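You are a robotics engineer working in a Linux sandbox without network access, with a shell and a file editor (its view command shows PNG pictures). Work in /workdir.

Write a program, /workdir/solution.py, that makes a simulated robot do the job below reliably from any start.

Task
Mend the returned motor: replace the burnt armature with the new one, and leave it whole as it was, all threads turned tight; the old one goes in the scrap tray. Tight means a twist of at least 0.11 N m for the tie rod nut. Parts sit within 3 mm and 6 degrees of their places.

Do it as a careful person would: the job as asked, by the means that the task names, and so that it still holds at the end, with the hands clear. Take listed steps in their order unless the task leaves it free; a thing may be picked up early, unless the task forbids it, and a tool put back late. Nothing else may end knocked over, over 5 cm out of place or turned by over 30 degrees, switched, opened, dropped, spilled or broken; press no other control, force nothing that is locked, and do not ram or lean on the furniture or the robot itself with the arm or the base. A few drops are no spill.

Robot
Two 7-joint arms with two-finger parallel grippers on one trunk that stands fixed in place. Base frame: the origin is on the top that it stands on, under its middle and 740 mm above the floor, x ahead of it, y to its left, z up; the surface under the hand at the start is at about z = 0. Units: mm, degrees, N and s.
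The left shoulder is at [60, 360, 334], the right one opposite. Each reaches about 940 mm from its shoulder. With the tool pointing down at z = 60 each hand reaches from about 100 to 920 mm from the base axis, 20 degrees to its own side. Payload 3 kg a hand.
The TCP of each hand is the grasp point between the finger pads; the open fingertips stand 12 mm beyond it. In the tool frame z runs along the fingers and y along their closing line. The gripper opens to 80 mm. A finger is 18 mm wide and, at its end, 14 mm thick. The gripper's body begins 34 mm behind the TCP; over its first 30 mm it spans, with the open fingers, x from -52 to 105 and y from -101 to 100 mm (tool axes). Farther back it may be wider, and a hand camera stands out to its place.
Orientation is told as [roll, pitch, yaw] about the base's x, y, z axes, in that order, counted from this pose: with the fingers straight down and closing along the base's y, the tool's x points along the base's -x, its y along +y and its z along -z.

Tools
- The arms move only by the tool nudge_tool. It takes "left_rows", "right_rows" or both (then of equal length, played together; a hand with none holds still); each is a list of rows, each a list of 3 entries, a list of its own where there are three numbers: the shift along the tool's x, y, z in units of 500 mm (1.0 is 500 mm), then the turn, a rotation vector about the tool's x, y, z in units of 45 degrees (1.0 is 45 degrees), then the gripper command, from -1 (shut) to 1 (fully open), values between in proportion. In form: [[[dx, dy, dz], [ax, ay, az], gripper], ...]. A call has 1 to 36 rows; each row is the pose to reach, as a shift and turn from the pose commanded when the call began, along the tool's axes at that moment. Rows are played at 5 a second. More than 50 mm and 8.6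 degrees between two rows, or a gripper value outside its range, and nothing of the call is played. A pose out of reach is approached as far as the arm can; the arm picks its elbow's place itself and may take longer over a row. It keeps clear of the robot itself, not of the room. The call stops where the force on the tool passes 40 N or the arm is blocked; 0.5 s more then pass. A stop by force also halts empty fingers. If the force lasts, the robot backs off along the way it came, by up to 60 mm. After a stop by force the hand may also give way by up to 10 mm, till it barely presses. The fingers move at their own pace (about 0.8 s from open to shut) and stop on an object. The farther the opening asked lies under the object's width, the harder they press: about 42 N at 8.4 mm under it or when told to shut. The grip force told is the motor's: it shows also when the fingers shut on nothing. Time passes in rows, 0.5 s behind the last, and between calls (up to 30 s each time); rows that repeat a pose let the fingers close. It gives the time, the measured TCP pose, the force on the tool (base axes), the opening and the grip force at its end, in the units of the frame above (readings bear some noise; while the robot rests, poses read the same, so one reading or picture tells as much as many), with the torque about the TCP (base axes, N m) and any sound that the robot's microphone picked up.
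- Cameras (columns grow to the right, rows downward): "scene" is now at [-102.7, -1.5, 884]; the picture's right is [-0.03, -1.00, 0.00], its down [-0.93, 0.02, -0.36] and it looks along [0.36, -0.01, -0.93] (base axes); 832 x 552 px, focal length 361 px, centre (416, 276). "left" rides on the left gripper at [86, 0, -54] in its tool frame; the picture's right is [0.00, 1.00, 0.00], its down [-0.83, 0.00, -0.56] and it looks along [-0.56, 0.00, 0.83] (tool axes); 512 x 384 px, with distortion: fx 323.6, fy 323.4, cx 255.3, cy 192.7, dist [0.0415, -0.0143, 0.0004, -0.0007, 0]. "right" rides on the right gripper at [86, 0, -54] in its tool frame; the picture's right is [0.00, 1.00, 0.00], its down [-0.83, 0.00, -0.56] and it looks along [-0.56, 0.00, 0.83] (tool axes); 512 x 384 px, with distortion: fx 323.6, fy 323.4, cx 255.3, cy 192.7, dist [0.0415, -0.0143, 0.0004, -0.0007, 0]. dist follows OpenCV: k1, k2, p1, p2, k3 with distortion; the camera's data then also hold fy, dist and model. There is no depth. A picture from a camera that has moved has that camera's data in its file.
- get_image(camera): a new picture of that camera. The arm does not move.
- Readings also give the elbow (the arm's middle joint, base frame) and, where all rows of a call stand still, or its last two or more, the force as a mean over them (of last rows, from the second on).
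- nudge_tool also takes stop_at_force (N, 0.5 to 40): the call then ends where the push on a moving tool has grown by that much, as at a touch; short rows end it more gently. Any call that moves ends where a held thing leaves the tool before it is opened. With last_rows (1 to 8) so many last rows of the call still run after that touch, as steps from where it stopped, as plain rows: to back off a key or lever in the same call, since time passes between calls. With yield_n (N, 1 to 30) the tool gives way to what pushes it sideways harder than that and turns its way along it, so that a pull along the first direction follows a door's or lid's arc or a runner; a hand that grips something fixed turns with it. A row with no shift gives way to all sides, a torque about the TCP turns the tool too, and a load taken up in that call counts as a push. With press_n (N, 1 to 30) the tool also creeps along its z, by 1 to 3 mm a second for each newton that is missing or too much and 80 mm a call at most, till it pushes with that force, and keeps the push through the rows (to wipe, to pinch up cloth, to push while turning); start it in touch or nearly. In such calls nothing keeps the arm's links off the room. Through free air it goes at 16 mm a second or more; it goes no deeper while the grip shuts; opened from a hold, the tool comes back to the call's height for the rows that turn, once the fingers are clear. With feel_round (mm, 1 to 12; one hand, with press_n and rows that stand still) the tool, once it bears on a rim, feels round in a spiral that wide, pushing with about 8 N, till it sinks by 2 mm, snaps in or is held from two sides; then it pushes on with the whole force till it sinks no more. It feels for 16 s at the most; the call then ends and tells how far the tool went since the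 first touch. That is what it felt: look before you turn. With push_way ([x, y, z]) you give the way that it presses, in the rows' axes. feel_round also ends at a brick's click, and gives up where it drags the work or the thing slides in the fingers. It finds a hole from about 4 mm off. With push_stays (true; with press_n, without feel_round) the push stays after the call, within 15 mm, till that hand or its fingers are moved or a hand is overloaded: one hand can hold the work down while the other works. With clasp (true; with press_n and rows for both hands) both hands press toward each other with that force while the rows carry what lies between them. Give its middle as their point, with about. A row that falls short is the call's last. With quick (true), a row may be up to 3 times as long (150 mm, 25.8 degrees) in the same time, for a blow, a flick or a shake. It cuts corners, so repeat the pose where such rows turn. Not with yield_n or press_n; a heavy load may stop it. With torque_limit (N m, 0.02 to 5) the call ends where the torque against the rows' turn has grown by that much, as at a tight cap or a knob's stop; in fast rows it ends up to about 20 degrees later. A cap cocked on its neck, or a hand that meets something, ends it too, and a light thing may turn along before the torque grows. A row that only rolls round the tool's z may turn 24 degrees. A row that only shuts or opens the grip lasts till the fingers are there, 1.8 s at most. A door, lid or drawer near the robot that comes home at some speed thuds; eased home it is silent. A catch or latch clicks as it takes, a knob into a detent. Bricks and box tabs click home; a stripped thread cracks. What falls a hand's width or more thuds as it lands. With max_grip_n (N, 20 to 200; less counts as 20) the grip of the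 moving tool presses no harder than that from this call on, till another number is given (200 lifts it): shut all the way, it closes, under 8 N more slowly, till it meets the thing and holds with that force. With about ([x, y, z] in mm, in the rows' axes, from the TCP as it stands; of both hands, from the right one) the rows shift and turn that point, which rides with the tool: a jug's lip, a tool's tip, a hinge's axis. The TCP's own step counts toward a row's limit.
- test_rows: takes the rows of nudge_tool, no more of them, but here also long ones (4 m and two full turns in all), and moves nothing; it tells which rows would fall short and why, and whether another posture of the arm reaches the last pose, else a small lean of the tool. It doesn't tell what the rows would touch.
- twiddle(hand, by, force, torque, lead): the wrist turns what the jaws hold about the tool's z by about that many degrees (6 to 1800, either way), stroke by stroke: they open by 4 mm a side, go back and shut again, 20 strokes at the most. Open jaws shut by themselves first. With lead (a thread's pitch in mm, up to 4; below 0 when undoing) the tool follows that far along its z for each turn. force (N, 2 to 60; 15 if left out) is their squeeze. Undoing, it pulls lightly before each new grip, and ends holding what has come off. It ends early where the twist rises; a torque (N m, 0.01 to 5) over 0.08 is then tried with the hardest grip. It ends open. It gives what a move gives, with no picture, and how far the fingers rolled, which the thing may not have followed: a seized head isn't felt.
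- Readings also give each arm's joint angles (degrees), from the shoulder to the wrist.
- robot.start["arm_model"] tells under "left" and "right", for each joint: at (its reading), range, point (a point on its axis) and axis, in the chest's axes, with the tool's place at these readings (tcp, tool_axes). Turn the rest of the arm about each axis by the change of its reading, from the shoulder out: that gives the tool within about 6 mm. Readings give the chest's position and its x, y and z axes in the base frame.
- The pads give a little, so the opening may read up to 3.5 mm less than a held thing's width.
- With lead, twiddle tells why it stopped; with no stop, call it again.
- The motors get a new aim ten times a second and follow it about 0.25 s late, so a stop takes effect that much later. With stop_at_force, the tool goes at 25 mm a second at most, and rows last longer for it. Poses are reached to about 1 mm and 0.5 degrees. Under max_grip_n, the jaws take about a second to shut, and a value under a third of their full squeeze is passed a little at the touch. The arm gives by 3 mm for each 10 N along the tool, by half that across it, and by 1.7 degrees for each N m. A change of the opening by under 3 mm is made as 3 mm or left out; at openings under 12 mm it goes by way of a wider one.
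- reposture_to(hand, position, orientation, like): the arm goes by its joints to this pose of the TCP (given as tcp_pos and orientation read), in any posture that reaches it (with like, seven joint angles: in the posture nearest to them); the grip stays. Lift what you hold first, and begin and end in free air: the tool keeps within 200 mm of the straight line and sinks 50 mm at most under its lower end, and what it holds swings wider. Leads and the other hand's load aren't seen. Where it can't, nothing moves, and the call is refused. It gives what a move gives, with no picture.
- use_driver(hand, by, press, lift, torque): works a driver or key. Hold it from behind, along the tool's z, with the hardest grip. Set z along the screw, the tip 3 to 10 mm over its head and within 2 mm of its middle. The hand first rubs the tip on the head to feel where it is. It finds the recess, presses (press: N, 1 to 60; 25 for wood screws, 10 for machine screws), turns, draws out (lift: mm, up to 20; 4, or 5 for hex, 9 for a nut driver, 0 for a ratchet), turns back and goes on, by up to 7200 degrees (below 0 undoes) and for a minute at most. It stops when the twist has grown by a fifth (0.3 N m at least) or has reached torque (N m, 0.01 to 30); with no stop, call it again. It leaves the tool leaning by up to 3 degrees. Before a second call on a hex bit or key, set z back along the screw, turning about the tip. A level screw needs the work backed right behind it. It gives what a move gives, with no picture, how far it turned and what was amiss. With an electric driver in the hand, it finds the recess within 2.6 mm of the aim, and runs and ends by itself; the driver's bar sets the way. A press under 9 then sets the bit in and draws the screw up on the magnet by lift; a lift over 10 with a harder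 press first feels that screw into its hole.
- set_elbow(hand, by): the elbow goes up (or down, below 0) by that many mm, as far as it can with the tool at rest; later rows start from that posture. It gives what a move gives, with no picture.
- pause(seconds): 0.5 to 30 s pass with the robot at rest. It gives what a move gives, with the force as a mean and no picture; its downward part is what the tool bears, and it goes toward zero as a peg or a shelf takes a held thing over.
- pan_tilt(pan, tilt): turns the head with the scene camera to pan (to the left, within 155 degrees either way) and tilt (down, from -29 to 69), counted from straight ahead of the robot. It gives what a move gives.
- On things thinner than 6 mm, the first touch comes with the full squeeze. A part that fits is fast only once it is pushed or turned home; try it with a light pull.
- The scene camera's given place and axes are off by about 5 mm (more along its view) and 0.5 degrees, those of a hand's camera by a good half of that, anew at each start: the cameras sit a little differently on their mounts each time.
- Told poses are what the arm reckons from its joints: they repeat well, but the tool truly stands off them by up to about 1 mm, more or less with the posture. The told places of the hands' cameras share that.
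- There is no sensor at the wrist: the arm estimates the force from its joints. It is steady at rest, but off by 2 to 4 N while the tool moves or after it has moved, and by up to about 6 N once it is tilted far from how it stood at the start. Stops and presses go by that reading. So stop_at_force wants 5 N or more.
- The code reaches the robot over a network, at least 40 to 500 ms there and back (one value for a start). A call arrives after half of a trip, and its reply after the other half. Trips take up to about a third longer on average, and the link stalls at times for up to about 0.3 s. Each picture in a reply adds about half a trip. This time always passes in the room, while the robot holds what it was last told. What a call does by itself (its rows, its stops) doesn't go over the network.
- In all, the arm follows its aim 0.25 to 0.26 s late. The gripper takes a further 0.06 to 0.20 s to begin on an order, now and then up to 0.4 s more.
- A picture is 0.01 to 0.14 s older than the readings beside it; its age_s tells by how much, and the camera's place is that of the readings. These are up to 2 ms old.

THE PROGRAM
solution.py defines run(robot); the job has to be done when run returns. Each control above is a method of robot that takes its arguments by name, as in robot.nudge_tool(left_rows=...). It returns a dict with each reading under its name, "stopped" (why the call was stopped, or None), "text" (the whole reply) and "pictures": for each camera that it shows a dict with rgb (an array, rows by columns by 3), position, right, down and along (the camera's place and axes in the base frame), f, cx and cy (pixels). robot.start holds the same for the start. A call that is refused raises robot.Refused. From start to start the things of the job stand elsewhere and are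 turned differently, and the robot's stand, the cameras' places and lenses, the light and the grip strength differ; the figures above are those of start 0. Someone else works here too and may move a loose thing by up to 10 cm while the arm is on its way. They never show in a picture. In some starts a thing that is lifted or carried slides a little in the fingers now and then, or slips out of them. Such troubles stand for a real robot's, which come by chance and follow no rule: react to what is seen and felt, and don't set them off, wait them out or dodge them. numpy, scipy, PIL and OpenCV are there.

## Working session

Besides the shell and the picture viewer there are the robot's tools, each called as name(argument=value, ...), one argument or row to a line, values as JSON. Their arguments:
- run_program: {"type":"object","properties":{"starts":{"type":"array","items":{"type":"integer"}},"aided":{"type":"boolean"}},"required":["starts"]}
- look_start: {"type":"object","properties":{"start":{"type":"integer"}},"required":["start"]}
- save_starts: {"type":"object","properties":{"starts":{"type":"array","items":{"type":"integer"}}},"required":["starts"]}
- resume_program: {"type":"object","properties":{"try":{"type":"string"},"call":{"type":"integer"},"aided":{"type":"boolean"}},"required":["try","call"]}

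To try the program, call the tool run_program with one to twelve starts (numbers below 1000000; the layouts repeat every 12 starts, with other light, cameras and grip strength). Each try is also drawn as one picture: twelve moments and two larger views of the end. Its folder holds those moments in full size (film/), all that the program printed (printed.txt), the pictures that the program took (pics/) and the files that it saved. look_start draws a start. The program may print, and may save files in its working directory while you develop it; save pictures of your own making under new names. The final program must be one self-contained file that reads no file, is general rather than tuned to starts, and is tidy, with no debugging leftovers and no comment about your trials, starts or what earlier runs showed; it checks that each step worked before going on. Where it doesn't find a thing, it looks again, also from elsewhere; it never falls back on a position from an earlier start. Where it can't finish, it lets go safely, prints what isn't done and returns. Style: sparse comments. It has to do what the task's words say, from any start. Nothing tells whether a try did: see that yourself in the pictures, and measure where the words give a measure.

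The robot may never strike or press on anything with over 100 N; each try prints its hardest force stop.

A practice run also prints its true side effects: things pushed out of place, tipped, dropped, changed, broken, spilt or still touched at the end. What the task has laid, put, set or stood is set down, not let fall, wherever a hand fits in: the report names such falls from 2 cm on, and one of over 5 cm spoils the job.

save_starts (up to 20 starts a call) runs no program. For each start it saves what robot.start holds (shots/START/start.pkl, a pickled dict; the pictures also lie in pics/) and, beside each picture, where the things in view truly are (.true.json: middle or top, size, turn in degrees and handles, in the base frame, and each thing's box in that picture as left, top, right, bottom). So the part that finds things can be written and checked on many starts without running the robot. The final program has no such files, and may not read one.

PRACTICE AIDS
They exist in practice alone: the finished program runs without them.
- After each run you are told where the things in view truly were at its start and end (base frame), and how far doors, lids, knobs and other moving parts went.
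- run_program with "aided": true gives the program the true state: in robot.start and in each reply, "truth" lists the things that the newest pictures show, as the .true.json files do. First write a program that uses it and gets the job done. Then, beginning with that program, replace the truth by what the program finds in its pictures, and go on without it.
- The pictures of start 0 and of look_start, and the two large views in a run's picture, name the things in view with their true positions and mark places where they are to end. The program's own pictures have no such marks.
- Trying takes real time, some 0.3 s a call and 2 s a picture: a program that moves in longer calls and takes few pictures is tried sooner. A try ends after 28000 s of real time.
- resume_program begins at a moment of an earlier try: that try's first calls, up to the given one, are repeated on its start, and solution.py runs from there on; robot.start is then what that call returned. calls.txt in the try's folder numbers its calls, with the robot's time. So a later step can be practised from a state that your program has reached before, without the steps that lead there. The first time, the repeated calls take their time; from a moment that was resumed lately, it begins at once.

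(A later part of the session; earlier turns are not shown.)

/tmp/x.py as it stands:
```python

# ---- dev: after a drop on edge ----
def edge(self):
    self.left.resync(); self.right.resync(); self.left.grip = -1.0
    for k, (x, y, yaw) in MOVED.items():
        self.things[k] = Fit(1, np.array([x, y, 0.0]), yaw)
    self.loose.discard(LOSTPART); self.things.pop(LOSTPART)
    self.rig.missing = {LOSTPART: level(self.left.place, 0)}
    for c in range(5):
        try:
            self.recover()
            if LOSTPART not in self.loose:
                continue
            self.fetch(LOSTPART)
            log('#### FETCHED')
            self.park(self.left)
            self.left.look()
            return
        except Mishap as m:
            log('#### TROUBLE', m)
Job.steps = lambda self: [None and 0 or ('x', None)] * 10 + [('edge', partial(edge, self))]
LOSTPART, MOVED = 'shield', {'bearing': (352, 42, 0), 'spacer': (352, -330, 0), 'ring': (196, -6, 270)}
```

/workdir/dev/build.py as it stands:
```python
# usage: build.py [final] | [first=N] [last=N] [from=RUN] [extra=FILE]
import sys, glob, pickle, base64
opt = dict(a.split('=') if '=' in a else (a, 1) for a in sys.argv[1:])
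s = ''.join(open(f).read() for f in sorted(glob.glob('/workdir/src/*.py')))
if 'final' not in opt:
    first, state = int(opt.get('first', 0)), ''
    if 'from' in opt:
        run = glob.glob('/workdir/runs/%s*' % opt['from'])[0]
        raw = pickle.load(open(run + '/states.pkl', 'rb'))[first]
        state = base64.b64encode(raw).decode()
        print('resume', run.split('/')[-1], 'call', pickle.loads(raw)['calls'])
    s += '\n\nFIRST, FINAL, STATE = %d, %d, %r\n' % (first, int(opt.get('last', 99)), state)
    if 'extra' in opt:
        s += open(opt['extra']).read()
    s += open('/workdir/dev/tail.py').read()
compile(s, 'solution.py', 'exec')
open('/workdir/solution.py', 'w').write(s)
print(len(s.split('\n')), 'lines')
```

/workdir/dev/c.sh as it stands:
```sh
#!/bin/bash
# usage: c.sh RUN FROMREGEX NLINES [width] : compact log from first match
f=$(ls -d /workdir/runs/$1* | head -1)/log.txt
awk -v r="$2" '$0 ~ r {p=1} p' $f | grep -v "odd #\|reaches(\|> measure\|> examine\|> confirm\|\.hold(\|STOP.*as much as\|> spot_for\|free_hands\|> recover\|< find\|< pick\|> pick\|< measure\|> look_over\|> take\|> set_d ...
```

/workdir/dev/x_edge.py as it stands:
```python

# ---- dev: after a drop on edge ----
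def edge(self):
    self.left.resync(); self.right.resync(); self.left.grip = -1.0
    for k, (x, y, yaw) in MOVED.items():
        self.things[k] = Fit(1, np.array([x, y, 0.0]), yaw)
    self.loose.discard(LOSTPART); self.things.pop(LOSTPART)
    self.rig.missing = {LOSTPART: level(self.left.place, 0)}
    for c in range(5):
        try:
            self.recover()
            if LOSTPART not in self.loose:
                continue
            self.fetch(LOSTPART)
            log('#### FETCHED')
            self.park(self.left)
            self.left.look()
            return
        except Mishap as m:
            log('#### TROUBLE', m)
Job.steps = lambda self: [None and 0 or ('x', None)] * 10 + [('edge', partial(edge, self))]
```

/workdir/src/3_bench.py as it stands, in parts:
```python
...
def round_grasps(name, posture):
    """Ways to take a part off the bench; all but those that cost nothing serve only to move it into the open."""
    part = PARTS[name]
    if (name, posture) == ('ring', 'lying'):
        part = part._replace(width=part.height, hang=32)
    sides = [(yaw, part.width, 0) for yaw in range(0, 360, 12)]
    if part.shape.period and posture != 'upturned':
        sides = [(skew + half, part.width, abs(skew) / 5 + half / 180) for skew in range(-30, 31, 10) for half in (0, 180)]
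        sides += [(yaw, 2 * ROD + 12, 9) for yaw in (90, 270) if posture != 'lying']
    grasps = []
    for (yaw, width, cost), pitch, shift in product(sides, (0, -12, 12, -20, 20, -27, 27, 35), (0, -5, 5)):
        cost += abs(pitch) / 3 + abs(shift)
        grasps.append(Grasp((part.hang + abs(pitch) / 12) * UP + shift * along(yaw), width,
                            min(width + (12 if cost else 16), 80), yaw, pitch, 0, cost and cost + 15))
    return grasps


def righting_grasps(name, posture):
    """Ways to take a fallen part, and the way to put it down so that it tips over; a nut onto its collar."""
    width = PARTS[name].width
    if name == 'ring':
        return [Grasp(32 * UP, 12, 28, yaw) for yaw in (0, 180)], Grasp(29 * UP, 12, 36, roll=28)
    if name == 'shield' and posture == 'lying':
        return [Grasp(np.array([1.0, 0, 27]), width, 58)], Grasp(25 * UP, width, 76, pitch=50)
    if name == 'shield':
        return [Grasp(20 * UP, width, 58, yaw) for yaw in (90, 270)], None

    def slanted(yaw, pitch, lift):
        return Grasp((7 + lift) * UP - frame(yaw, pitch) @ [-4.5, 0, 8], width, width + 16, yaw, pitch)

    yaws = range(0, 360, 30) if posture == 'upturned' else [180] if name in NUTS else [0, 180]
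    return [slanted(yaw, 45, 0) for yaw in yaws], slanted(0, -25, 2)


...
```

resume_program(
  try="046_start166",
  call=594,
  aided=true,
)

```text
start 166: the program ran to its end; ended at 1464 s after 168 calls; force stops 0; side effects: none; picture: runs/049_start166/film.png
truly, at the start (base frame, mm): motor housing middle [210.0, -150.0, 76.0], turned -90.0 degrees; new armature middle [99.0, -171.0, 15.0], turned 165.0 degrees; brush ring middle [210.0, -150.0, 82.0], turned -90.0 degrees; end shield middle [210.0, -150.0, 101.0], turned -90.0 degrees; tie rod nut middle [210.0, -119.0, 122.0], turned -90.0 degrees; tie rod nut middle [210.0, -181.0, 122.0], turned -90.0 degrees; scrap tray top [203.0, 109.0, 4.0], turned -98.0 degrees; returned motor leaflet middle [447.0, -253.0, 133.0], turned -96.0 degrees
truly, at the end (base frame, mm): motor housing middle [210.0, -149.0, 76.0], turned -90.0 degrees; new armature middle [346.0, 83.0, 15.0], turned 149.0 degrees; brush ring middle [406.0, -19.0, 23.0], turned 20.0 degrees; brass spacer middle [412.0, 137.0, 4.0], turned 33.0 degrees; rear bearing middle [448.0, 89.0, 4.0], turned 152.0 degrees; end shield middle [339.0, 184.0, 14.0], turned -60.0 degrees; tie rod nut middle [208.0, -30.0, 7.0], turned -152.0 degrees; tie rod nut middle [304.0, -235.0, 7.0], turned -45.0 degrees; burnt armature middle [203.0, 109.0, 19.0], turned -89.0 degrees; scrap tray top [203.0, 109.0, 4.0], turned -98.0 degrees; returned motor leaflet middle [448.0, -253.0, 133.0], turned -96.0 degrees; parts bin middle [545.0, -670.0, 35.0], turned -90.0 degrees
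The motor is mended and the burnt armature is in the scrap tray.
```

```bash
cd /workdir && dev/c.sh 049_start166 "STEP 10" 170 150 | grep "####\|truth brush\|feel\|close_on\|< examine"; (cat dev/x_edge.py; echo "LOSTPART, MOVED = 'shield', {'bearing': (352, 42, 0), 'spacer': (352, -330, 0), 'ring': (196, -6, 270)}") > /tmp/x.py; python dev/build.py first=10 from=046_start157 extra=/tmp/x.py
```

```text
 truth brush ring [299, -50, 22] yaw -26 tilt 90
 < examine -> Fit(0.82 [299.2 -49.7 0. ] 155.2) {'ring': 'lying'}
 < examine -> Fit(0.82 [300.58 -49.26 0. ] 155.3) {'ring': 'lying'}
 L.feel([300.58 -49.26 32. ]) -> False | #318 t1170 p[300. -49.4 32. ] ypr[5.4 0. 0.2] gap 23.9/0 j[50 6 -10 73]
 L.close_on(12 7 6.00) | #319 t1171 p[300. -49.4 32.2] ypr[5.4 0. 0.2] gap 11.1/41 j[50 6 -10 73]
 L.feel([304. -30. 30.]) -> False | #325 t1184 p[304.3 -30.4 32.1] ypr[-150. -0.2 -0.1] gap 11.1/42 j[35 17 -27 -72]
 truth brush ring [305, -28, 22] yaw -147 tilt 90
 < examine -> Fit(0.71 [305.94 -27.7 0. ] 33.9) {'ring': 'lying'}
 L.feel([305.94 -27.7 32. ]) -> False | #338 t1214 p[306. -27.6 32. ] ypr[-145.9 -0. 0.1] gap 27.1/0 j[33 18 -29 -66]
 L.close_on(12 7 6.00) | #339 t1215 p[306. -27.6 32. ] ypr[-145.9 -0. 0.1] gap 10.5/42 j[33 18 -29 -66]
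 L.feel([424. 234. 27.]) -> True | #347 t1245 p[424.1 234.2 31.1] ypr[59.9 -0. 28.1] gap 10.5/42 j[16 4 -8 87]
 truth brush ring [431, 238, 22] yaw 55 tilt 90
 < examine -> Fit(0.84 [431.38 237.93 0. ] 234.6) {'ring': 'lying'}
 L.feel([431.38 237.93 32. ]) -> False | #358 t1267 p[431.1 237.6 31.6] ypr[54.7 0.2 -0.2] gap 27.5/0 j[12 3 -8 78]
 L.close_on(12 7 6.00) | #359 t1268 p[431.1 237.6 31.6] ypr[54.7 0.1 -0.2] gap 6.9/42 j[12 3 -8 78]
 L.feel([424. 234. 27.]) -> True | #365 t1279 p[424.6 233.8 29.1] ypr[60.2 0. 28. ] gap 6.9/42 j[15 4 -8 88]
 truth brush ring [413, 182, 126] yaw -84 tilt 73
 truth brush ring [394, 108, 126] yaw -85 tilt 73
 truth brush ring [414, 182, 236] yaw -85 tilt 73
 truth brush ring [393, 59, 126] yaw -64 tilt 73
 truth brush ring [342, 17, 127] yaw -145 tilt 73
 truth brush ring [406, -19, 23] yaw 20 tilt 118
 < examine -> Fit(0.53 [419.07 -18.53 0. ] 9.8) {'ring': 'unclear'}
 #### TROUBLE the right hand has no room at the ring
 < examine -> Fit(0.51 [410.64 -14.19 0. ] 15.2) {'ring': 'unclear'}
 #### TROUBLE the right hand has no room at the ring
resume 046_start157 call 304
1824 lines
```

resume_program(
  try="046_start157",
  call=682,
  aided=true,
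)

```text
start 157: the program ran to its end; ended at 1486 s after 38 calls; force stops 0; side effects: none; picture: runs/050_start157/film.png
truly, at the start (base frame, mm): motor housing middle [210.0, -150.0, 76.0], turned -90.0 degrees; new armature middle [317.0, -256.0, 15.0], turned 134.0 degrees; brush ring middle [210.0, -150.0, 82.0], turned -90.0 degrees; end shield middle [210.0, -150.0, 101.0], turned -90.0 degrees; tie rod nut middle [210.0, -119.0, 122.0], turned -90.0 degrees; tie rod nut middle [210.0, -181.0, 122.0], turned -90.0 degrees; scrap tray top [251.0, 192.0, 4.0], turned -104.0 degrees; returned motor leaflet middle [504.0, -189.0, 133.0], turned -86.0 degrees; parts bin middle [545.0, -670.0, 35.0], turned -90.0 degrees
truly, at the end (base frame, mm): motor housing middle [210.0, -150.0, 76.0], turned -89.0 degrees; new armature middle [298.0, -40.0, 15.0], turned 90.0 degrees; brush ring middle [196.0, -5.0, 6.0], turned 90.0 degrees; brass spacer middle [352.0, -331.0, 4.0], turned -178.0 degrees; rear bearing middle [351.0, 42.0, 4.0], turned -158.0 degrees; end shield middle [328.0, -236.0, 14.0], turned 0.0 degrees; tie rod nut middle [304.0, -138.0, 7.0], turned 85.0 degrees; tie rod nut middle [267.0, 30.0, 7.0], turned 71.0 degrees; burnt armature middle [253.0, 192.0, 19.0], turned 167.0 degrees; scrap tray top [251.0, 192.0, 4.0], turned -104.0 degrees; returned motor leaflet middle [504.0, -189.0, 133.0], turned -86.0 degrees; scrap tray middle [251.0, 192.0, 15.0], turned -104.0 degrees
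The motor is mended and the burnt armature is in the scrap tray.
```

```bash
cd /workdir && dev/c.sh 050_start157 "STEP 10" 270 150 | grep "####\|truth end\|feel\|close_on\|< examine\|best_grasp" | cut -c1-130
```

```text
 truth end shield [327, -234, 14] yaw 0 tilt 0
 < examine -> Fit(0.87 [327.87 -234.26 0. ] 0.3) 
 < examine -> Fit(0.85 [327.78 -234.19 0. ] 0.2) 
 best_grasp(L [384] shield) -> Grasp([0. 0. 22.] [45. 61. 0. 0. 0. 0.]) 
 L.feel([327.78 -234.19 22. ]) -> False | #332 t1470 p[328.2 -233.9 21.9] ypr[0. 0.1 -0.1] gap 61.4/0 j[54 11 -13 74]
 L.close_on(45 7 6.00) | #333 t1472 p[328.3 -233.9 22. ] ypr[0.4 0.1 -0.1] gap 44.4/33 j[54 11 -13 74]
 #### FETCHED
 L.feel([328. -234. 20.]) -> False | #339 t1482 p[328.7 -234.7 22.1] ypr[-0.1 0.1 -0.3] gap 44.4/33 j[55 11 -13 73]
 truth end shield [328, -236, 14] yaw 0 tilt 0
```

```bash
cd /workdir && sed -i 's/part._replace(width=part.height, hang=32)/part._replace(width=part.height, hang=46)/; s/return \[Grasp(32 \* UP, 12, 28, yaw) for yaw in (0, 180)\], Grasp(29 \* UP, 12, 36, roll=28)/return [Grasp(46 * UP, 12, 28, yaw) for yaw in (0, 180)], Grasp(40 * UP, 12, 40, roll=35)/' src/3_bench.py && python dev/build.py first=10 from=046_start157 extra=/tmp/x.py
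```

```text
resume 046_start157 call 304
1824 lines
```

resume_program(
  try="046_start157",
  call=684,
  aided=true,
)

```text
start 157: the program ran to its end; ended at 1574 s after 73 calls; force stops 0; side effects: none; picture: runs/051_start157/film.png
truly, at the start (base frame, mm): motor housing middle [210.0, -150.0, 76.0], turned -90.0 degrees; new armature middle [317.0, -256.0, 15.0], turned 134.0 degrees; brush ring middle [210.0, -150.0, 82.0], turned -90.0 degrees; end shield middle [210.0, -150.0, 101.0], turned -90.0 degrees; tie rod nut middle [210.0, -119.0, 122.0], turned -90.0 degrees; tie rod nut middle [210.0, -181.0, 122.0], turned -90.0 degrees; scrap tray top [251.0, 192.0, 4.0], turned -104.0 degrees; returned motor leaflet middle [504.0, -189.0, 133.0], turned -86.0 degrees; parts bin middle [545.0, -670.0, 35.0], turned -90.0 degrees
truly, at the end (base frame, mm): motor housing middle [210.0, -150.0, 76.0], turned -89.0 degrees; new armature middle [298.0, -40.0, 15.0], turned 90.0 degrees; brush ring middle [196.0, -5.0, 6.0], turned 90.0 degrees; brass spacer middle [352.0, -331.0, 4.0], turned -178.0 degrees; rear bearing middle [351.0, 42.0, 4.0], turned -158.0 degrees; end shield middle [328.0, -238.0, 14.0], turned 0.0 degrees; tie rod nut middle [304.0, -138.0, 7.0], turned 85.0 degrees; tie rod nut middle [267.0, 30.0, 7.0], turned 71.0 degrees; burnt armature middle [253.0, 192.0, 19.0], turned 167.0 degrees; scrap tray top [251.0, 192.0, 4.0], turned -104.0 degrees; returned motor leaflet middle [504.0, -189.0, 133.0], turned -86.0 degrees; scrap tray middle [251.0, 192.0, 15.0], turned -104.0 degrees
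The motor is mended and the burnt armature is in the scrap tray.
```

```bash
cd /workdir && dev/c.sh 051_start157 "STEP 10" 270 150 | grep "####\|truth end\|feel\|close_on\|< examine\|best_grasp" | cut -c1-130; (cat dev/x_edge.py; echo "LOSTPART, MOVED = 'ring', {'bearing': (448, 90, 0), 'spacer': (412, 138, 0)}") > /tmp/x.py; python dev/build.py first=10 from=046_start166 extra=/tmp/x.py
```

```text
 truth end shield [364, -140, 23] yaw 73 tilt 90
 < examine -> Fit(0.65 [362.92 -138.69 0. ] 161.4) {'shield': 'lying'}
 < examine -> Fit(0.65 [362.98 -138.72 0. ] 161.5) {'shield': 'lying'}
 !! best_grasp(L (Grasp([1. 0. 27.] [45. 58. 0. 0. 0. 0.])) shield) the left hand has no room at the shield 
 best_grasp(L [336] shield) -> Grasp([0. 0. 22.] [45. 57. 200. 0. 0. 20.]) 
 L.feel([362.98 -138.72 22. ]) -> True | #319 t1457 p[363.2 -138.8 24.2] ypr[1.6 0. -0.2] gap 57.4/0 j[46 11 -15 70]
 L.close_on(45 7 6.00) | #321 t1459 p[363. -139. 26.4] ypr[1.6 0. -0.2] gap 44.9/33 j[46 11 -15 70]
 L.feel([328. -246. 20.]) -> True | #327 t1471 p[328.6 -246.3 26.1] ypr[-10.1 -0. 0.2] gap 44.9/32 j[53 13 -17 66]
 truth end shield [329, -246, 23] yaw 80 tilt 90
 < examine -> Fit(0.45 [328.41 -245.75 0. ] 165.9) {'shield': 'lying'}
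 best_grasp(L (Grasp([1. 0. 27.] [45. 58. 0. 0. 0. 0.])) shield) -> Grasp([1. 0. 27.] [45. 58. 0. 0. 0. 0.]) 
 L.feel([327.44 -245.51 27. ]) -> False | #338 t1491 p[326.7 -245.3 27.2] ypr[166.2 -0.1 0.2] gap 57.9/0 j[30 40 -47 -100]
 L.close_on(45 7 6.00) | #339 t1493 p[326.6 -245.3 27.2] ypr[166.2 -0.1 0.2] gap 44.9/33 j[30 40 -47 -100]
 L.feel([376. 138. 23.]) -> True | #347 t1520 p[375.6 137.8 26.4] ypr[30.2 50. -0.1] gap 44.9/33 j[-12 30 24 27]
 truth end shield [374, 147, 14] yaw 162 tilt 0
 < examine -> Fit(0.75 [374.41 146.76 0. ] 162.2) 
 best_grasp(L [384] shield) -> Grasp([0. 0. 22.] [45. 61. 0. 0. 0. 0.]) 
 L.feel([374.41 146.76 22. ]) -> False | #366 t1551 p[374.5 146.9 22.1] ypr[161.9 0.1 -0.1] gap 60.7/0 j[-31 49 -76 -109]
 L.close_on(45 7 6.00) | #367 t1553 p[374.5 146.8 22.2] ypr[161.9 0.1 -0.1] gap 44.4/33 j[-31 49 -76 -109]
 #### FETCHED
 L.feel([328. -234. 20.]) -> False | #374 t1571 p[327.6 -234.5 21.7] ypr[0.1 0.2 -0.2] gap 44.4/33 j[41 25 -31 84]
 truth end shield [328, -238, 14] yaw 0 tilt 0
resume 046_start166 call 302
1824 lines
```

resume_program(
  try="046_start166",
  call=594,
  aided=true,
)

```text
start 166: the program ran to its end; ended at 1286 s after 81 calls; force stops 0; side effects: none; picture: runs/052_start166/film.png
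truly, at the start (base frame, mm): motor housing middle [210.0, -150.0, 76.0], turned -90.0 degrees; new armature middle [99.0, -171.0, 15.0], turned 165.0 degrees; brush ring middle [210.0, -150.0, 82.0], turned -90.0 degrees; end shield middle [210.0, -150.0, 101.0], turned -90.0 degrees; tie rod nut middle [210.0, -119.0, 122.0], turned -90.0 degrees; tie rod nut middle [210.0, -181.0, 122.0], turned -90.0 degrees; scrap tray top [203.0, 109.0, 4.0], turned -98.0 degrees; returned motor leaflet middle [447.0, -253.0, 133.0], turned -96.0 degrees
truly, at the end (base frame, mm): motor housing middle [210.0, -149.0, 76.0], turned -90.0 degrees; new armature middle [346.0, 83.0, 15.0], turned 149.0 degrees; brush ring middle [303.0, -30.0, 6.0], turned 150.0 degrees; end shield middle [339.0, 184.0, 14.0], turned -60.0 degrees; tie rod nut middle [208.0, -30.0, 7.0], turned -152.0 degrees; tie rod nut middle [304.0, -235.0, 7.0], turned -45.0 degrees; burnt armature middle [203.0, 109.0, 19.0], turned -89.0 degrees; scrap tray top [203.0, 109.0, 4.0], turned -98.0 degrees; scrap tray middle [203.0, 109.0, 15.0], turned -98.0 degrees; returned motor leaflet middle [447.0, -253.0, 133.0], turned -96.0 degrees
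The motor is mended and the burnt armature is in the scrap tray.
```

```bash
cd /workdir && dev/c.sh 052_start166 "STEP 10" 170 130 | grep "####\|truth brush\|feel\|close_on\|< examine"
```

```text
 truth brush ring [299, -50, 22] yaw -26 tilt 90
 < examine -> Fit(0.83 [298.42 -49.62 0. ] 155.2) {'ring': 'lying'}
 < examine -> Fit(0.82 [298.63 -49.74 0. ] 155.2) {'ring': 'lying'}
 L.feel([298.63 -49.74 46. ]) -> True | #318 t1169 p[298.9 -50.6 56.9] ypr[5.1 0.3 -0.2] gap 23.9/0 j[49 8 -8 71]
 #### TROUBLE the hand met something beside the ring
 < examine -> Fit(0.83 [298.79 -49.92 0. ] 155.3) {'ring': 'lying'}
 L.feel([298.79 -49.92 46. ]) -> False | #330 t1194 p[298.8 -50. 45.7] ypr[-174.7 0. -0.1] gap 23.9/0 j[35 20 -25 -96]
 L.close_on(12 7 6.00) | #331 t1195 p[298.7 -50.1 45.7] ypr[-174.7 0. -0.1] gap 11.5/42 j[35 20 -25 -96]
 L.feel([304. -6. 44.]) -> True | #337 t1206 p[304.2 -6.5 45.7] ypr[-90.2 0. 0. ] gap 11.5/43 j[40 12 -16 -21]
 truth brush ring [304, -6, 22] yaw 90 tilt 90
 < examine -> Fit(0.86 [305.08 -4.97 0. ] 270.3) {'ring': 'lying'}
 L.feel([305.08 -4.97 46. ]) -> False | #348 t1223 p[305.5 -4.8 45.8] ypr[-89.4 0.1 0.1] gap 27.5/0 j[38 13 -18 -19]
 L.close_on(12 7 6.00) | #349 t1224 p[305.4 -4.8 45.9] ypr[-89.4 0.1 0.1] gap 11.5/42 j[38 13 -18 -19]
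 L.feel([388. 282. 38.]) -> True | #355 t1237 p[388.1 281.9 41.3] ypr[30.2 0. 35.2] gap 11.5/42 j[26 -5 -26 75]
 truth brush ring [385, 290, 6] yaw -172 tilt 0
 < examine -> Fit(0.89 [385.86 291.24 0. ] 8.7) 
 L.feel([385.86 291.24 14. ]) -> False | #373 t1268 p[386. 291.8 14.4] ypr[8.7 -0.2 -0.1] gap 59.4/0 j[0 0 -49 58]
 L.close_on(44 7 6.00) | #374 t1270 p[385.9 291.9 14.4] ypr[8.7 -0.2 -0.1] gap 43.9/42 j[0 0 -49 58]
 #### FETCHED
 L.feel([304. -30. 13.]) -> False | #380 t1283 p[303.9 -30.3 14.6] ypr[-29.8 -0.2 -0.1] gap 43.9/42 j[20 29 -49 64]
 truth brush ring [303, -30, 6] yaw 150 tilt 0
```

```bash
cd /workdir && python dev/build.py
```

```text
1802 lines
```

run_program(
  starts=[180,181,182,183,184,185,186,187,188,189,190,191],
  aided=true,
)

```text
start 180: the program ran to its end; ended at 1757 s after 880 calls; force stops 1, the hardest at 40 N; side effects: none; picture: runs/053_start180/film.png
truly, at the start (base frame, mm): motor housing middle [210.0, 0.0, 76.0], turned -90.0 degrees; new armature middle [131.0, -195.0, 15.0], turned -110.0 degrees; brush ring middle [210.0, 0.0, 82.0], turned -90.0 degrees; end shield middle [210.0, 0.0, 101.0], turned -90.0 degrees; tie rod nut middle [210.0, 31.0, 122.0], turned -90.0 degrees; tie rod nut middle [210.0, -31.0, 122.0], turned -90.0 degrees; scrap tray top [304.0, 300.0, 4.0], turned -63.0 degrees; returned motor leaflet middle [400.0, -90.0, 133.0], turned -89.0 degrees; parts bin middle [545.0, 520.0, 35.0], turned -90.0 degrees; scrap tray middle [304.0, 300.0, 15.0], turned -63.0 degrees
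truly, at the end (base frame, mm): motor housing middle [210.0, 0.0, 76.0], turned -90.0 degrees; new armature middle [210.0, 1.0, 64.0], turned 138.0 degrees; brush ring middle [210.0, 1.0, 82.0], turned -90.0 degrees; end shield middle [210.0, 1.0, 101.0], turned -90.0 degrees; tie rod nut middle [210.0, 31.0, 122.0], turned -92.0 degrees; tie rod nut middle [211.0, -31.0, 122.0], turned -97.0 degrees; burnt armature middle [304.0, 296.0, 19.0], turned -153.0 degrees; scrap tray top [304.0, 300.0, 4.0], turned -63.0 degrees
The motor is mended and the burnt armature is in the scrap tray.

start 181: the program ran to its end; ended at 1561 s after 730 calls; force stops 0; side effects: none; picture: runs/053_start181/film.png
truly, at the start (base frame, mm): motor housing middle [210.0, -150.0, 76.0], turned -90.0 degrees; new armature middle [317.0, -256.0, 15.0], turned 134.0 degrees; brush ring middle [210.0, -150.0, 82.0], turned -90.0 degrees; end shield middle [210.0, -150.0, 101.0], turned -90.0 degrees; tie rod nut middle [210.0, -119.0, 122.0], turned -90.0 degrees; tie rod nut middle [210.0, -181.0, 122.0], turned -90.0 degrees; scrap tray top [251.0, 192.0, 4.0], turned -104.0 degrees; returned motor leaflet middle [504.0, -189.0, 133.0], turned -86.0 degrees; parts bin middle [545.0, -670.0, 35.0], turned -90.0 degrees
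truly, at the end (base frame, mm): motor housing middle [210.0, -150.0, 76.0], turned -90.0 degrees; new armature middle [210.0, -151.0, 64.0], turned 141.0 degrees; brush ring middle [209.0, -151.0, 82.0], turned -90.0 degrees; end shield middle [209.0, -151.0, 101.0], turned -90.0 degrees; tie rod nut middle [209.0, -119.0, 122.0], turned -81.0 degrees; tie rod nut middle [210.0, -181.0, 122.0], turned -64.0 degrees; burnt armature middle [251.0, 191.0, 19.0], turned -47.0 degrees; scrap tray top [251.0, 192.0, 4.0], turned -104.0 degrees
The motor is mended and the burnt armature is in the scrap tray.

start 182: the program ran to its end; ended at 1643 s after 723 calls; force stops 0; side effects: none; picture: runs/053_start182/film.png
truly, at the start (base frame, mm): motor housing middle [210.0, -150.0, 76.0], turned -90.0 degrees; new armature middle [332.0, -263.0, 15.0], turned 130.0 degrees; brush ring middle [210.0, -150.0, 82.0], turned -90.0 degrees; end shield middle [210.0, -150.0, 101.0], turned -90.0 degrees; tie rod nut middle [210.0, -119.0, 122.0], turned -90.0 degrees; tie rod nut middle [210.0, -181.0, 122.0], turned -90.0 degrees; scrap tray top [204.0, 197.0, 4.0], turned -124.0 degrees; returned motor leaflet middle [501.0, -91.0, 133.0], turned -91.0 degrees; parts bin middle [545.0, -670.0, 35.0], turned -90.0 degrees; scrap tray middle [204.0, 197.0, 15.0], turned -124.0 degrees
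truly, at the end (base frame, mm): motor housing middle [210.0, -150.0, 76.0], turned -90.0 degrees; new armature middle [210.0, -151.0, 64.0], turned 139.0 degrees; brush ring middle [210.0, -151.0, 82.0], turned -90.0 degrees; end shield middle [210.0, -151.0, 101.0], turned -90.0 degrees; tie rod nut middle [210.0, -119.0, 122.0], turned -93.0 degrees; tie rod nut middle [210.0, -181.0, 122.0], turned -76.0 degrees; burnt armature middle [205.0, 196.0, 19.0], turned 176.0 degrees; scrap tray top [204.0, 197.0, 4.0], turned -124.0 degrees
The motor is mended and the burnt armature is in the scrap tray.

start 183: the program ran to its end; ended at 565 s after 249 calls; force stops 0; side effects: none; picture: runs/053_start183/film.png
truly, at the start (base frame, mm): motor housing middle [210.0, -150.0, 76.0], turned -90.0 degrees; new armature middle [324.0, -341.0, 15.0], turned -110.0 degrees; brush ring middle [210.0, -150.0, 82.0], turned -90.0 degrees; end shield middle [210.0, -150.0, 101.0], turned -90.0 degrees; tie rod nut middle [210.0, -119.0, 122.0], turned -90.0 degrees; tie rod nut middle [210.0, -181.0, 122.0], turned -90.0 degrees; scrap tray top [216.0, 120.0, 4.0], turned -80.0 degrees; returned motor leaflet middle [493.0, -195.0, 133.0], turned -88.0 degrees
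truly, at the end (base frame, mm): motor housing middle [210.0, -150.0, 76.0], turned -90.0 degrees; new armature middle [386.0, 135.0, 15.0], turned 96.0 degrees; brush ring middle [446.0, 222.0, 64.0], turned 0.0 degrees; rear bearing middle [446.0, 222.0, 92.0], turned 0.0 degrees; end shield middle [328.0, -233.0, 14.0], turned 0.0 degrees; tie rod nut middle [207.0, -29.0, 7.0], turned -157.0 degrees; burnt armature middle [447.0, 222.0, 50.0], turned 0.0 degrees; scrap tray top [216.0, 120.0, 4.0], turned -80.0 degrees
Trouble in "take out the old armature": the right hand closed to 43 mm on a thing of 30 mm
Trouble in "take out the old armature": the right hand closed to 43 mm on a thing of 30 mm
Trouble in "take out the old armature": the right hand closed to 43 mm on a thing of 30 mm
Trouble in "take out the old armature": the right hand closed to 43 mm on a thing of 30 mm
Trouble in "take out the old armature": the right hand closed to 43 mm on a thing of 30 mm
Trouble in "take out the old armature": the right hand closed to 44 mm on a thing of 30 mm
Trouble in "take out the old armature": the right hand closed to 43 mm on a thing of 30 mm
Trouble in "take out the old armature": the right hand closed to 43 mm on a thing of 30 mm
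Trouble in "take out the old armature": the right hand closed to 43 mm on a thing of 30 mm
Trouble in "take out the old armature": the right hand closed to 43 mm on a thing of 30 mm
Not done: take out the old armature, take off the bearing, take off the spacer, take off the ring, scrap the old armature, fit the armature, fit the ring, fit the spacer, fit the bearing, fit the shield, fit the first nut, fit the second nut, tighten the nuts, check the motor

start 184: the program ran to its end; ended at 1592 s after 2988 calls; force stops 0; side effects: rm nut is still touched; picture: runs/053_start184/film.png
truly, at the start (base frame, mm): motor housing middle [210.0, -150.0, 76.0], turned -90.0 degrees; new armature middle [95.0, -142.0, 15.0], turned -74.0 degrees; brush ring middle [210.0, -150.0, 82.0], turned -90.0 degrees; end shield middle [210.0, -150.0, 101.0], turned -90.0 degrees; tie rod nut middle [210.0, -119.0, 122.0], turned -90.0 degrees; tie rod nut middle [210.0, -181.0, 122.0], turned -90.0 degrees; scrap tray top [246.0, 179.0, 4.0], turned -76.0 degrees; returned motor leaflet middle [461.0, -218.0, 133.0], turned -74.0 degrees; parts bin middle [545.0, -670.0, 35.0], turned -90.0 degrees
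truly, at the end (base frame, mm): motor housing middle [209.0, -150.0, 76.0], turned -90.0 degrees; brush ring middle [209.0, -150.0, 82.0], turned -90.0 degrees; end shield middle [209.0, -150.0, 102.0], turned -90.0 degrees; tie rod nut middle [222.0, -273.0, 94.0], turned -46.0 degrees; tie rod nut middle [171.0, 77.0, 7.0], turned -50.0 degrees; burnt armature middle [246.0, 179.0, 19.0], turned -18.0 degrees; scrap tray top [246.0, 179.0, 4.0], turned -76.0 degrees; returned motor leaflet middle [461.0, -218.0, 133.0], turned -74.0 degrees
Trouble in "fit the first nut": the first nut seems to have moved
Trouble in "fit the first nut": there is no room for the first nut
Trouble in "fit the first nut": the left hand fell short of its aim
Trouble in "fit the first nut": the left hand fell short of its aim
Trouble in "fit the first nut": the left hand fell short of its aim
Trouble in "fit the first nut": the left hand fell short of its aim
Trouble in "fit the first nut": the left hand fell short of its aim
Trouble in "fit the first nut": the left hand fell short of its aim
Trouble in "fit the first nut": the left hand fell short of its aim
Trouble in "fit the first nut": the left hand fell short of its aim
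Trouble in letting go: the left hand fell short of its aim
Trouble in letting go: there is no room for the old armature
Trouble in letting go: the left hand fell short of its aim
Trouble in letting go: the left hand fell short of its aim
Trouble in letting go: there is no room for the old armature
Trouble in letting go: the left hand fell short of its aim
Not done: fit the first nut, fit the second nut, tighten the nuts, check the motor

start 185: the program ran to its end; ended at 1581 s after 760 calls; force stops 0; side effects: none; picture: runs/053_start185/film.png
truly, at the start (base frame, mm): motor housing middle [210.0, -150.0, 76.0], turned -90.0 degrees; new armature middle [340.0, -311.0, 15.0], turned 48.0 degrees; brush ring middle [210.0, -150.0, 82.0], turned -90.0 degrees; end shield middle [210.0, -150.0, 101.0], turned -90.0 degrees; tie rod nut middle [210.0, -119.0, 122.0], turned -90.0 degrees; tie rod nut middle [210.0, -181.0, 122.0], turned -90.0 degrees; scrap tray top [158.0, 88.0, 4.0], turned -89.0 degrees; returned motor leaflet middle [510.0, -77.0, 133.0], turned -93.0 degrees; parts bin middle [545.0, -670.0, 35.0], turned -90.0 degrees
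truly, at the end (base frame, mm): motor housing middle [210.0, -150.0, 76.0], turned -89.0 degrees; new armature middle [210.0, -150.0, 64.0], turned 171.0 degrees; brush ring middle [210.0, -150.0, 82.0], turned -90.0 degrees; end shield middle [210.0, -150.0, 101.0], turned -90.0 degrees; tie rod nut middle [209.0, -119.0, 122.0], turned -70.0 degrees; tie rod nut middle [210.0, -181.0, 122.0], turned -67.0 degrees; burnt armature middle [157.0, 104.0, 19.0], turned -178.0 degrees; scrap tray top [158.0, 88.0, 4.0], turned -89.0 degrees
Trouble in "lay the new armature ready": the armature seems to have moved
Trouble in "fit the shield": the shield seems to have moved
The motor is mended and the burnt armature is in the scrap tray.

start 186: the program ran to its end; ended at 1713 s after 736 calls; force stops 0; side effects: none; picture: runs/053_start186/film.png
truly, at the start (base frame, mm): motor housing middle [210.0, -150.0, 76.0], turned -90.0 degrees; new armature middle [275.0, -271.0, 15.0], turned 137.0 degrees; brush ring middle [210.0, -150.0, 82.0], turned -90.0 degrees; end shield middle [210.0, -150.0, 101.0], turned -90.0 degrees; tie rod nut middle [210.0, -119.0, 122.0], turned -90.0 degrees; tie rod nut middle [210.0, -181.0, 122.0], turned -90.0 degrees; scrap tray top [181.0, 173.0, 4.0], turned -105.0 degrees; returned motor leaflet middle [491.0, -31.0, 133.0], turned -86.0 degrees
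truly, at the end (base frame, mm): motor housing middle [210.0, -150.0, 76.0], turned -90.0 degrees; new armature middle [210.0, -151.0, 64.0], turned -166.0 degrees; brush ring middle [210.0, -151.0, 82.0], turned -90.0 degrees; end shield middle [210.0, -151.0, 101.0], turned -90.0 degrees; tie rod nut middle [210.0, -119.0, 122.0], turned -93.0 degrees; tie rod nut middle [211.0, -181.0, 122.0], turned -62.0 degrees; burnt armature middle [176.0, 155.0, 19.0], turned -15.0 degrees; scrap tray top [181.0, 173.0, 4.0], turned -105.0 degrees
The motor is mended and the burnt armature is in the scrap tray.

start 187: the program ran to its end; ended at 1464 s after 714 calls; force stops 0; side effects: none; picture: runs/053_start187/film.png
truly, at the start (base frame, mm): motor housing middle [210.0, 50.0, 76.0], turned -90.0 degrees; new armature middle [236.0, -38.0, 15.0], turned -162.0 degrees; brush ring middle [210.0, 50.0, 82.0], turned -90.0 degrees; end shield middle [210.0, 50.0, 101.0], turned -90.0 degrees; tie rod nut middle [210.0, 81.0, 122.0], turned -90.0 degrees; tie rod nut middle [210.0, 19.0, 122.0], turned -90.0 degrees; scrap tray top [321.0, 361.0, 4.0], turned -87.0 degrees; returned motor leaflet middle [457.0, -4.0, 133.0], turned -78.0 degrees; scrap tray middle [321.0, 361.0, 15.0], turned -87.0 degrees; parts bin middle [545.0, 570.0, 35.0], turned -90.0 degrees
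truly, at the end (base frame, mm): motor housing middle [210.0, 50.0, 76.0], turned -89.0 degrees; new armature middle [210.0, 50.0, 64.0], turned -142.0 degrees; brush ring middle [211.0, 49.0, 82.0], turned -89.0 degrees; end shield middle [461.0, 365.0, 14.0], turned -60.0 degrees; tie rod nut middle [304.0, -30.0, 7.0], turned -66.0 degrees; burnt armature middle [323.0, 360.0, 19.0], turned -37.0 degrees; scrap tray top [321.0, 361.0, 4.0], turned -87.0 degrees
Trouble in "fit the bearing": the bearing slipped out of the left hand
Trouble in "fit the bearing": the right hand has no room at the bearing
Trouble in "fit the bearing": the right hand has no room at the bearing
Trouble in "fit the bearing": the right hand has no room at the bearing
Trouble in "fit the bearing": the right hand has no room at the bearing
Trouble in "fit the bearing": the right hand has no room at the bearing
Trouble in "fit the bearing": the right hand has no room at the bearing
Trouble in "fit the bearing": the right hand has no room at the bearing
Trouble in "fit the bearing": the right hand has no room at the bearing
Trouble in "fit the bearing": the right hand has no room at the bearing
Not done: fit the bearing, fit the shield, fit the first nut, fit the second nut, tighten the nuts, check the motor

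start 188: the program ran to its end; ended at 1738 s after 742 calls; force stops 0; side effects: none; picture: runs/053_start188/film.png
truly, at the start (base frame, mm): motor housing middle [210.0, -150.0, 76.0], turned -90.0 degrees; new armature middle [276.0, -41.0, 15.0], turned -62.0 degrees; brush ring middle [210.0, -150.0, 82.0], turned -90.0 degrees; end shield middle [210.0, -150.0, 101.0], turned -90.0 degrees; tie rod nut middle [210.0, -119.0, 122.0], turned -90.0 degrees; tie rod nut middle [210.0, -181.0, 122.0], turned -90.0 degrees; scrap tray top [254.0, 181.0, 4.0], turned -68.0 degrees; returned motor leaflet middle [471.0, -270.0, 133.0], turned -78.0 degrees
truly, at the end (base frame, mm): motor housing middle [210.0, -150.0, 76.0], turned -91.0 degrees; new armature middle [210.0, -151.0, 64.0], turned -139.0 degrees; brush ring middle [210.0, -151.0, 82.0], turned -91.0 degrees; end shield middle [210.0, -151.0, 101.0], turned -91.0 degrees; tie rod nut middle [210.0, -119.0, 122.0], turned -116.0 degrees; tie rod nut middle [209.0, -181.0, 122.0], turned -25.0 degrees; burnt armature middle [253.0, 180.0, 19.0], turned -158.0 degrees; scrap tray top [254.0, 181.0, 4.0], turned -68.0 degrees
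The motor is mended and the burnt armature is in the scrap tray.

start 189: the program ran to its end; ended at 1655 s after 882 calls; force stops 0; side effects: none; picture: runs/053_start189/film.png
truly, at the start (base frame, mm): motor housing middle [210.0, -150.0, 76.0], turned -90.0 degrees; new armature middle [244.0, -267.0, 15.0], turned -96.0 degrees; brush ring middle [210.0, -150.0, 82.0], turned -90.0 degrees; end shield middle [210.0, -150.0, 101.0], turned -90.0 degrees; tie rod nut middle [210.0, -119.0, 122.0], turned -90.0 degrees; tie rod nut middle [210.0, -181.0, 122.0], turned -90.0 degrees; scrap tray top [177.0, 139.0, 4.0], turned -106.0 degrees; returned motor leaflet middle [472.0, -79.0, 133.0], turned -81.0 degrees; parts bin middle [545.0, -670.0, 35.0], turned -90.0 degrees
truly, at the end (base frame, mm): motor housing middle [210.0, -150.0, 76.0], turned -90.0 degrees; new armature middle [209.0, -150.0, 64.0], turned 170.0 degrees; brush ring middle [210.0, -150.0, 82.0], turned -89.0 degrees; end shield middle [209.0, -151.0, 101.0], turned -90.0 degrees; tie rod nut middle [209.0, -119.0, 122.0], turned -72.0 degrees; tie rod nut middle [210.0, -181.0, 122.0], turned -84.0 degrees; burnt armature middle [183.0, 135.0, 19.0], turned -17.0 degrees; scrap tray top [177.0, 139.0, 4.0], turned -106.0 degrees
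The motor is mended and the burnt armature is in the scrap tray.

start 190: the program ran to its end; ended at 1762 s after 789 calls; force stops 0; side effects: none; picture: runs/053_start190/film.png
truly, at the start (base frame, mm): motor housing middle [210.0, -150.0, 76.0], turned -90.0 degrees; new armature middle [99.0, -171.0, 15.0], turned 165.0 degrees; brush ring middle [210.0, -150.0, 82.0], turned -90.0 degrees; end shield middle [210.0, -150.0, 101.0], turned -90.0 degrees; tie rod nut middle [210.0, -119.0, 122.0], turned -90.0 degrees; tie rod nut middle [210.0, -181.0, 122.0], turned -90.0 degrees; scrap tray top [203.0, 109.0, 4.0], turned -98.0 degrees; returned motor leaflet middle [447.0, -253.0, 133.0], turned -96.0 degrees; parts bin middle [545.0, -670.0, 35.0], turned -90.0 degrees
truly, at the end (base frame, mm): motor housing middle [210.0, -150.0, 76.0], turned -90.0 degrees; new armature middle [210.0, -150.0, 64.0], turned -71.0 degrees; brush ring middle [210.0, -150.0, 82.0], turned -90.0 degrees; end shield middle [210.0, -150.0, 101.0], turned -90.0 degrees; tie rod nut middle [210.0, -119.0, 122.0], turned -135.0 degrees; tie rod nut middle [211.0, -181.0, 122.0], turned -27.0 degrees; burnt armature middle [209.0, 93.0, 19.0], turned -10.0 degrees; scrap tray top [203.0, 109.0, 4.0], turned -98.0 degrees
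Trouble in "take out the old armature": the right hand closed to 43 mm on a thing of 30 mm
Trouble in "take out the old armature": the right hand closed to 43 mm on a thing of 30 mm
Trouble in "take out the old armature": the right hand closed to 43 mm on a thing of 30 mm
Trouble in "take out the old armature": the right hand closed to 43 mm on a thing of 30 mm
Trouble in "take out the old armature": the right hand closed to 43 mm on a thing of 30 mm
Trouble in "take out the old armature": the right hand closed to 43 mm on a thing of 30 mm
The motor is mended and the burnt armature is in the scrap tray.

start 191: the program ran to its end; ended at 1665 s after 688 calls; force stops 0; side effects: none; picture: runs/053_start191/film.png
truly, at the start (base frame, mm): motor housing middle [210.0, -50.0, 76.0], turned -90.0 degrees; new armature middle [299.0, -141.0, 15.0], turned 100.0 degrees; brush ring middle [210.0, -50.0, 82.0], turned -90.0 degrees; end shield middle [210.0, -50.0, 101.0], turned -90.0 degrees; tie rod nut middle [210.0, -19.0, 122.0], turned -90.0 degrees; tie rod nut middle [210.0, -81.0, 122.0], turned -90.0 degrees; scrap tray top [135.0, 157.0, 4.0], turned -77.0 degrees; returned motor leaflet middle [522.0, 32.0, 133.0], turned -89.0 degrees; parts bin middle [545.0, -570.0, 35.0], turned -90.0 degrees; parts bin middle [545.0, 470.0, 35.0], turned -90.0 degrees
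truly, at the end (base frame, mm): motor housing middle [210.0, -50.0, 76.0], turned -90.0 degrees; new armature middle [210.0, -50.0, 64.0], turned 25.0 degrees; brush ring middle [210.0, -49.0, 82.0], turned -89.0 degrees; end shield middle [210.0, -50.0, 101.0], turned -90.0 degrees; tie rod nut middle [209.0, -19.0, 122.0], turned -57.0 degrees; tie rod nut middle [210.0, -81.0, 122.0], turned -84.0 degrees; burnt armature middle [140.0, 144.0, 19.0], turned -2.0 degrees; scrap tray top [135.0, 157.0, 4.0], turned -77.0 degrees
The motor is mended and the burnt armature is in the scrap tray.
```

```bash
cd /workdir; dev/c.sh 053_start184 "STEP 15" 70 170 | grep -v "search(\|> seek\|< seek"; grep -n "passed its limit" -B3 -A3 runs/053_start180/log.txt | cut -c1-200
```

```text
 ==== STEP 15 fit the first nut after call 528 t 1146.7
 > fit(first nut)
 L.look() -> | #531 t1149 p[209.2 -119. 178.3] ypr[-27.6 -0.3 -0.1] gap 24.2/0 j[52 20 -3 47]
 truth end shield [209, -150, 102] yaw -90 tilt 0
 locate(ROD_TIP Fit(0.00 [208.91 -118.41 0. ] 0) 8.00) -> Fit(0.98 [208.22 -117.93 0. ] 0) 
 L.look() -> | #534 t1155 p[208.7 -118.8 177.6] ypr[152.3 -0.2 0. ] gap 24.2/0 j[36 35 -6 -130]
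 locate(ROD_TIP Fit(0.98 [208.22 -117.93 0. ] 0) 8.00) -> Fit(0.97 [209.76 -119.15 0. ] 0) 
 > fetch(first nut)
 > find(first nut)
 L.look() -> | #537 t1158 p[303.4 -246.7 115.6] ypr[157. 0. 0.] gap 24.2/0 j[46 23 -20 -122]
 locate(NUT Fit(9.47 [304. -246. 0.] 0) 14) -> Fit(0.86 [304.28 -246.41 0. ] 0) 
 L.look() -> | #540 t1164 p[303.8 -245.9 114.4] ypr[-23.2 0.2 -0.2] gap 24.2/0 j[74 -7 6 40]
 locate(NUT Fit(0.86 [304.28 -246.41 0. ] 0) 14) -> Fit(0.89 [304.39 -246.6 0. ] 0) 
 < examine -> Fit(0.86 [304.34 -246.5 0. ] 0) 
 best_grasp(L [720] first nut) -> Grasp([0. 0. 15.] [14.5 30.5 0. 0. 0. 0. ]) 
 L.look() -> | #546 t1168 p[304.6 -246.6 59.4] ypr[0. 0.3 -0.1] gap 30.4/0 j[76 -9 10 61]
 truth tie rod nut [250, -264, 7] yaw -45 tilt 0
 !! confirm(L first nut) the first nut seems to have moved 
 ==== STEP 15 fit the first nut after call 547 t 1172
 > fit(first nut)
 L.look() -> | #550 t1174 p[208.6 -118.4 178.1] ypr[-27.6 -0.2 -0.1] gap 30.4/0 j[79 -6 0 44]
 truth tie rod nut [223, -273, 7] yaw -44 tilt 0
 locate(ROD_TIP Fit(0.00 [208.99 -118.54 0. ] 0) 8.00) -> Fit(0.97 [208.49 -118.14 0. ] 0) 
 L.look() -> | #553 t1180 p[208.6 -118.8 178.1] ypr[152. 0. 0.] gap 30.4/0 j[69 3 0 -134]
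 locate(ROD_TIP Fit(0.97 [208.49 -118.14 0. ] 0) 8.00) -> Fit(0.97 [209.92 -118.85 0. ] 0) 
 > fetch(first nut)
 > find(first nut)
 L.look() -> | #556 t1182 p[304.5 -246.5 114.8] ypr[156.8 -0.1 0. ] gap 30.4/0 j[67 0 0 -135]
 locate(NUT Fit(0.86 [304.34 -246.5 0. ] 0) 14) -> Fit(0.00 [283.92 -266.92 0. ] 0) 
 L.look() -> | #559 t1188 p[298.3 -283.1 87. ] ypr[-99.9 10. 0. ] gap 30.4/0 j[53 22 -25 -15]
 L.look() -> | #562 t1192 p[275.1 -293.1 75.5] ypr[-20.1 25. -0.2] gap 30.4/0 j[44 33 -11 52]
 trace(LYING_NUT [222.9 -273.11 0. ]) -> Fit(0.67 [222.75 -273.16 0. ] 197.1) 
 discord(NUT Fit(0.97 [222.9 -273.11 0. ] 0)) -> 0.21 
 < look_over -> (Fit(0.97 [222.9 -273.11 0. ] 0) Fit(0.67 [222.75 -273.16 0. ] 197.1)) {'first nut': 'unclear'}
 L.look() -> | #565 t1194 p[275.4 -292.2 99.2] ypr[-20.2 25. -0.1] gap 30.4/0 j[43 34 -10 53]
 locate(NUT Fit(0.97 [222.9 -273.11 0. ] 0) 14) -> Fit(0.97 [222.65 -273.35 0. ] 0) 
 L.look() -> | #566 t1194 p[275.4 -292.2 99.2] ypr[-20.2 25. -0.1] gap 30.4/0 j[43 34 -10 53]
 discord(NUT Fit(0.97 [222.65 -273.35 0. ] 0)) -> 0.17 
 discord(UPTURNED_NUT Fit(0.97 [222.65 -273.35 0. ] 0)) -> 0.16 
 < examine -> Fit(0.97 [222.65 -273.35 0. ] 0) {'first nut': 'upturned'}
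 > stand_up(L first nut [12] Grasp([-7.46 0. 14.35] [14.5 30.5 0. -25. 0. 0. ]))
 !! best_grasp(L [12] first nut) the left hand has no room at the first nut 
 !! stand_up(L first nut [12] Grasp([-7.46 0. 14.35] [14.5 30.5 0. -25. 0. 0. ])) the left hand has no room at the first nut 
 best_grasp(L [720] first nut) -> Grasp([0. 0. 15.] [14.5 30.5 240. 0. 0. 0. ]) 
 L.feel([222.65 -273.35 15. ]) -> False | #580 t1211 p[222.5 -273.4 14.8] ypr[-119.9 0.2 0.1] gap 30.4/0 j[34 46 -57 -12]
 L.close_on(14.50 7 6.00) | #581 t1212 p[222.4 -273.4 14.7] ypr[-119.9 0.2 0.1] gap 13.8/43 j[34 46 -57 -12]
 > park(L (L Grasp([2.47 0. 15.84] [14.5 30.5 0. 45. 0. 0. ])))
 !! spot_for(first nut ((L Grasp([0. 0. 15.] [14.5 30.5 240. 0. 0. 0. ])) (L Grasp([2.47 0. 15.84] [14.5 30.5 0. 45. 0. 0. ])))) there is no room for the first nut 
 !! park(L (L Grasp([2.47 0. 15.84] [14.5 30.5 0. 45. 0. 0. ]))) there is no room for the first nut 
 !! recover() the left hand fell short of its aim 
 !! recover() the left hand fell short of its aim 
 !! recover() the left hand fell short of its aim 
 !! recover() the left hand fell short of its aim 
 !! recover() the left hand fell short of its aim 
 !! recover() the left hand fell short of its aim 
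 !! recover() the left hand fell short of its aim 
 !! recover() the left hand fell short of its aim 
 > give_up()
 > let_go(L)
 !! spot_for(old armature ((L Grasp([0. 0. 15.] [14.5 30.5 240. 0. 0. 0. ])))) there is no room for the old armature 
 !! let_go(L) there is no room for the old armature 
 > let_go(R)
 !! let_go(R) the left hand fell short of its aim 
 > let_go(L)
515-     > confirm(L bearing)
516-      L.look() ->  | #517 t1157 p[387.  378.   57.9] ypr[60.1 -0.1  0. ] e[-0.44 -0.12 -0.43] F[ 0.3 -0.3  0.9] T0.06 gap 35.3/0 j[ 73 -60  65  10]
517-     L.feel([387.62 378.11  13.5 ]) -> False | #518 t1162 p[387.7 378.2  13.2] ypr[60.  -0.2  0. ] e[ 0.08  0.09 -0.3 ] F[-0.3 -0.6  0.6] T0.13 gap 35.3/0 j[ 61 -45  85  -4]
518:        STOP #519 nudge_tool stopped in row 1 (left hand): the force on the tool passed its limit at 40 N (the readings are from after the stop); the commanded pose is now the mea
519-     L.close_on(19 7 6.00) -> None | #520 t1164 p[387.7 378.3  13.3] ypr[60.  -0.2  0. ] e[0. 0. 0.] F[-0.9 -1.3  0.6] T0.06 gap 17.3/40 j[ 61 -45  85  -4]
520-     L.hold(bearing Fit(0.61 [387.62 378.11   0.  ] 60.0) Grasp([ 0.   0.  13.5] [19. 35.  0.  0.  0.  0.])) -> None | #520 t1164 p[387.7 378.3  13.3] ypr[60.  -0.2  0. ] e[0. 0. 0.] F[-0.9 -1.3  
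521-   < pick -> L 
```

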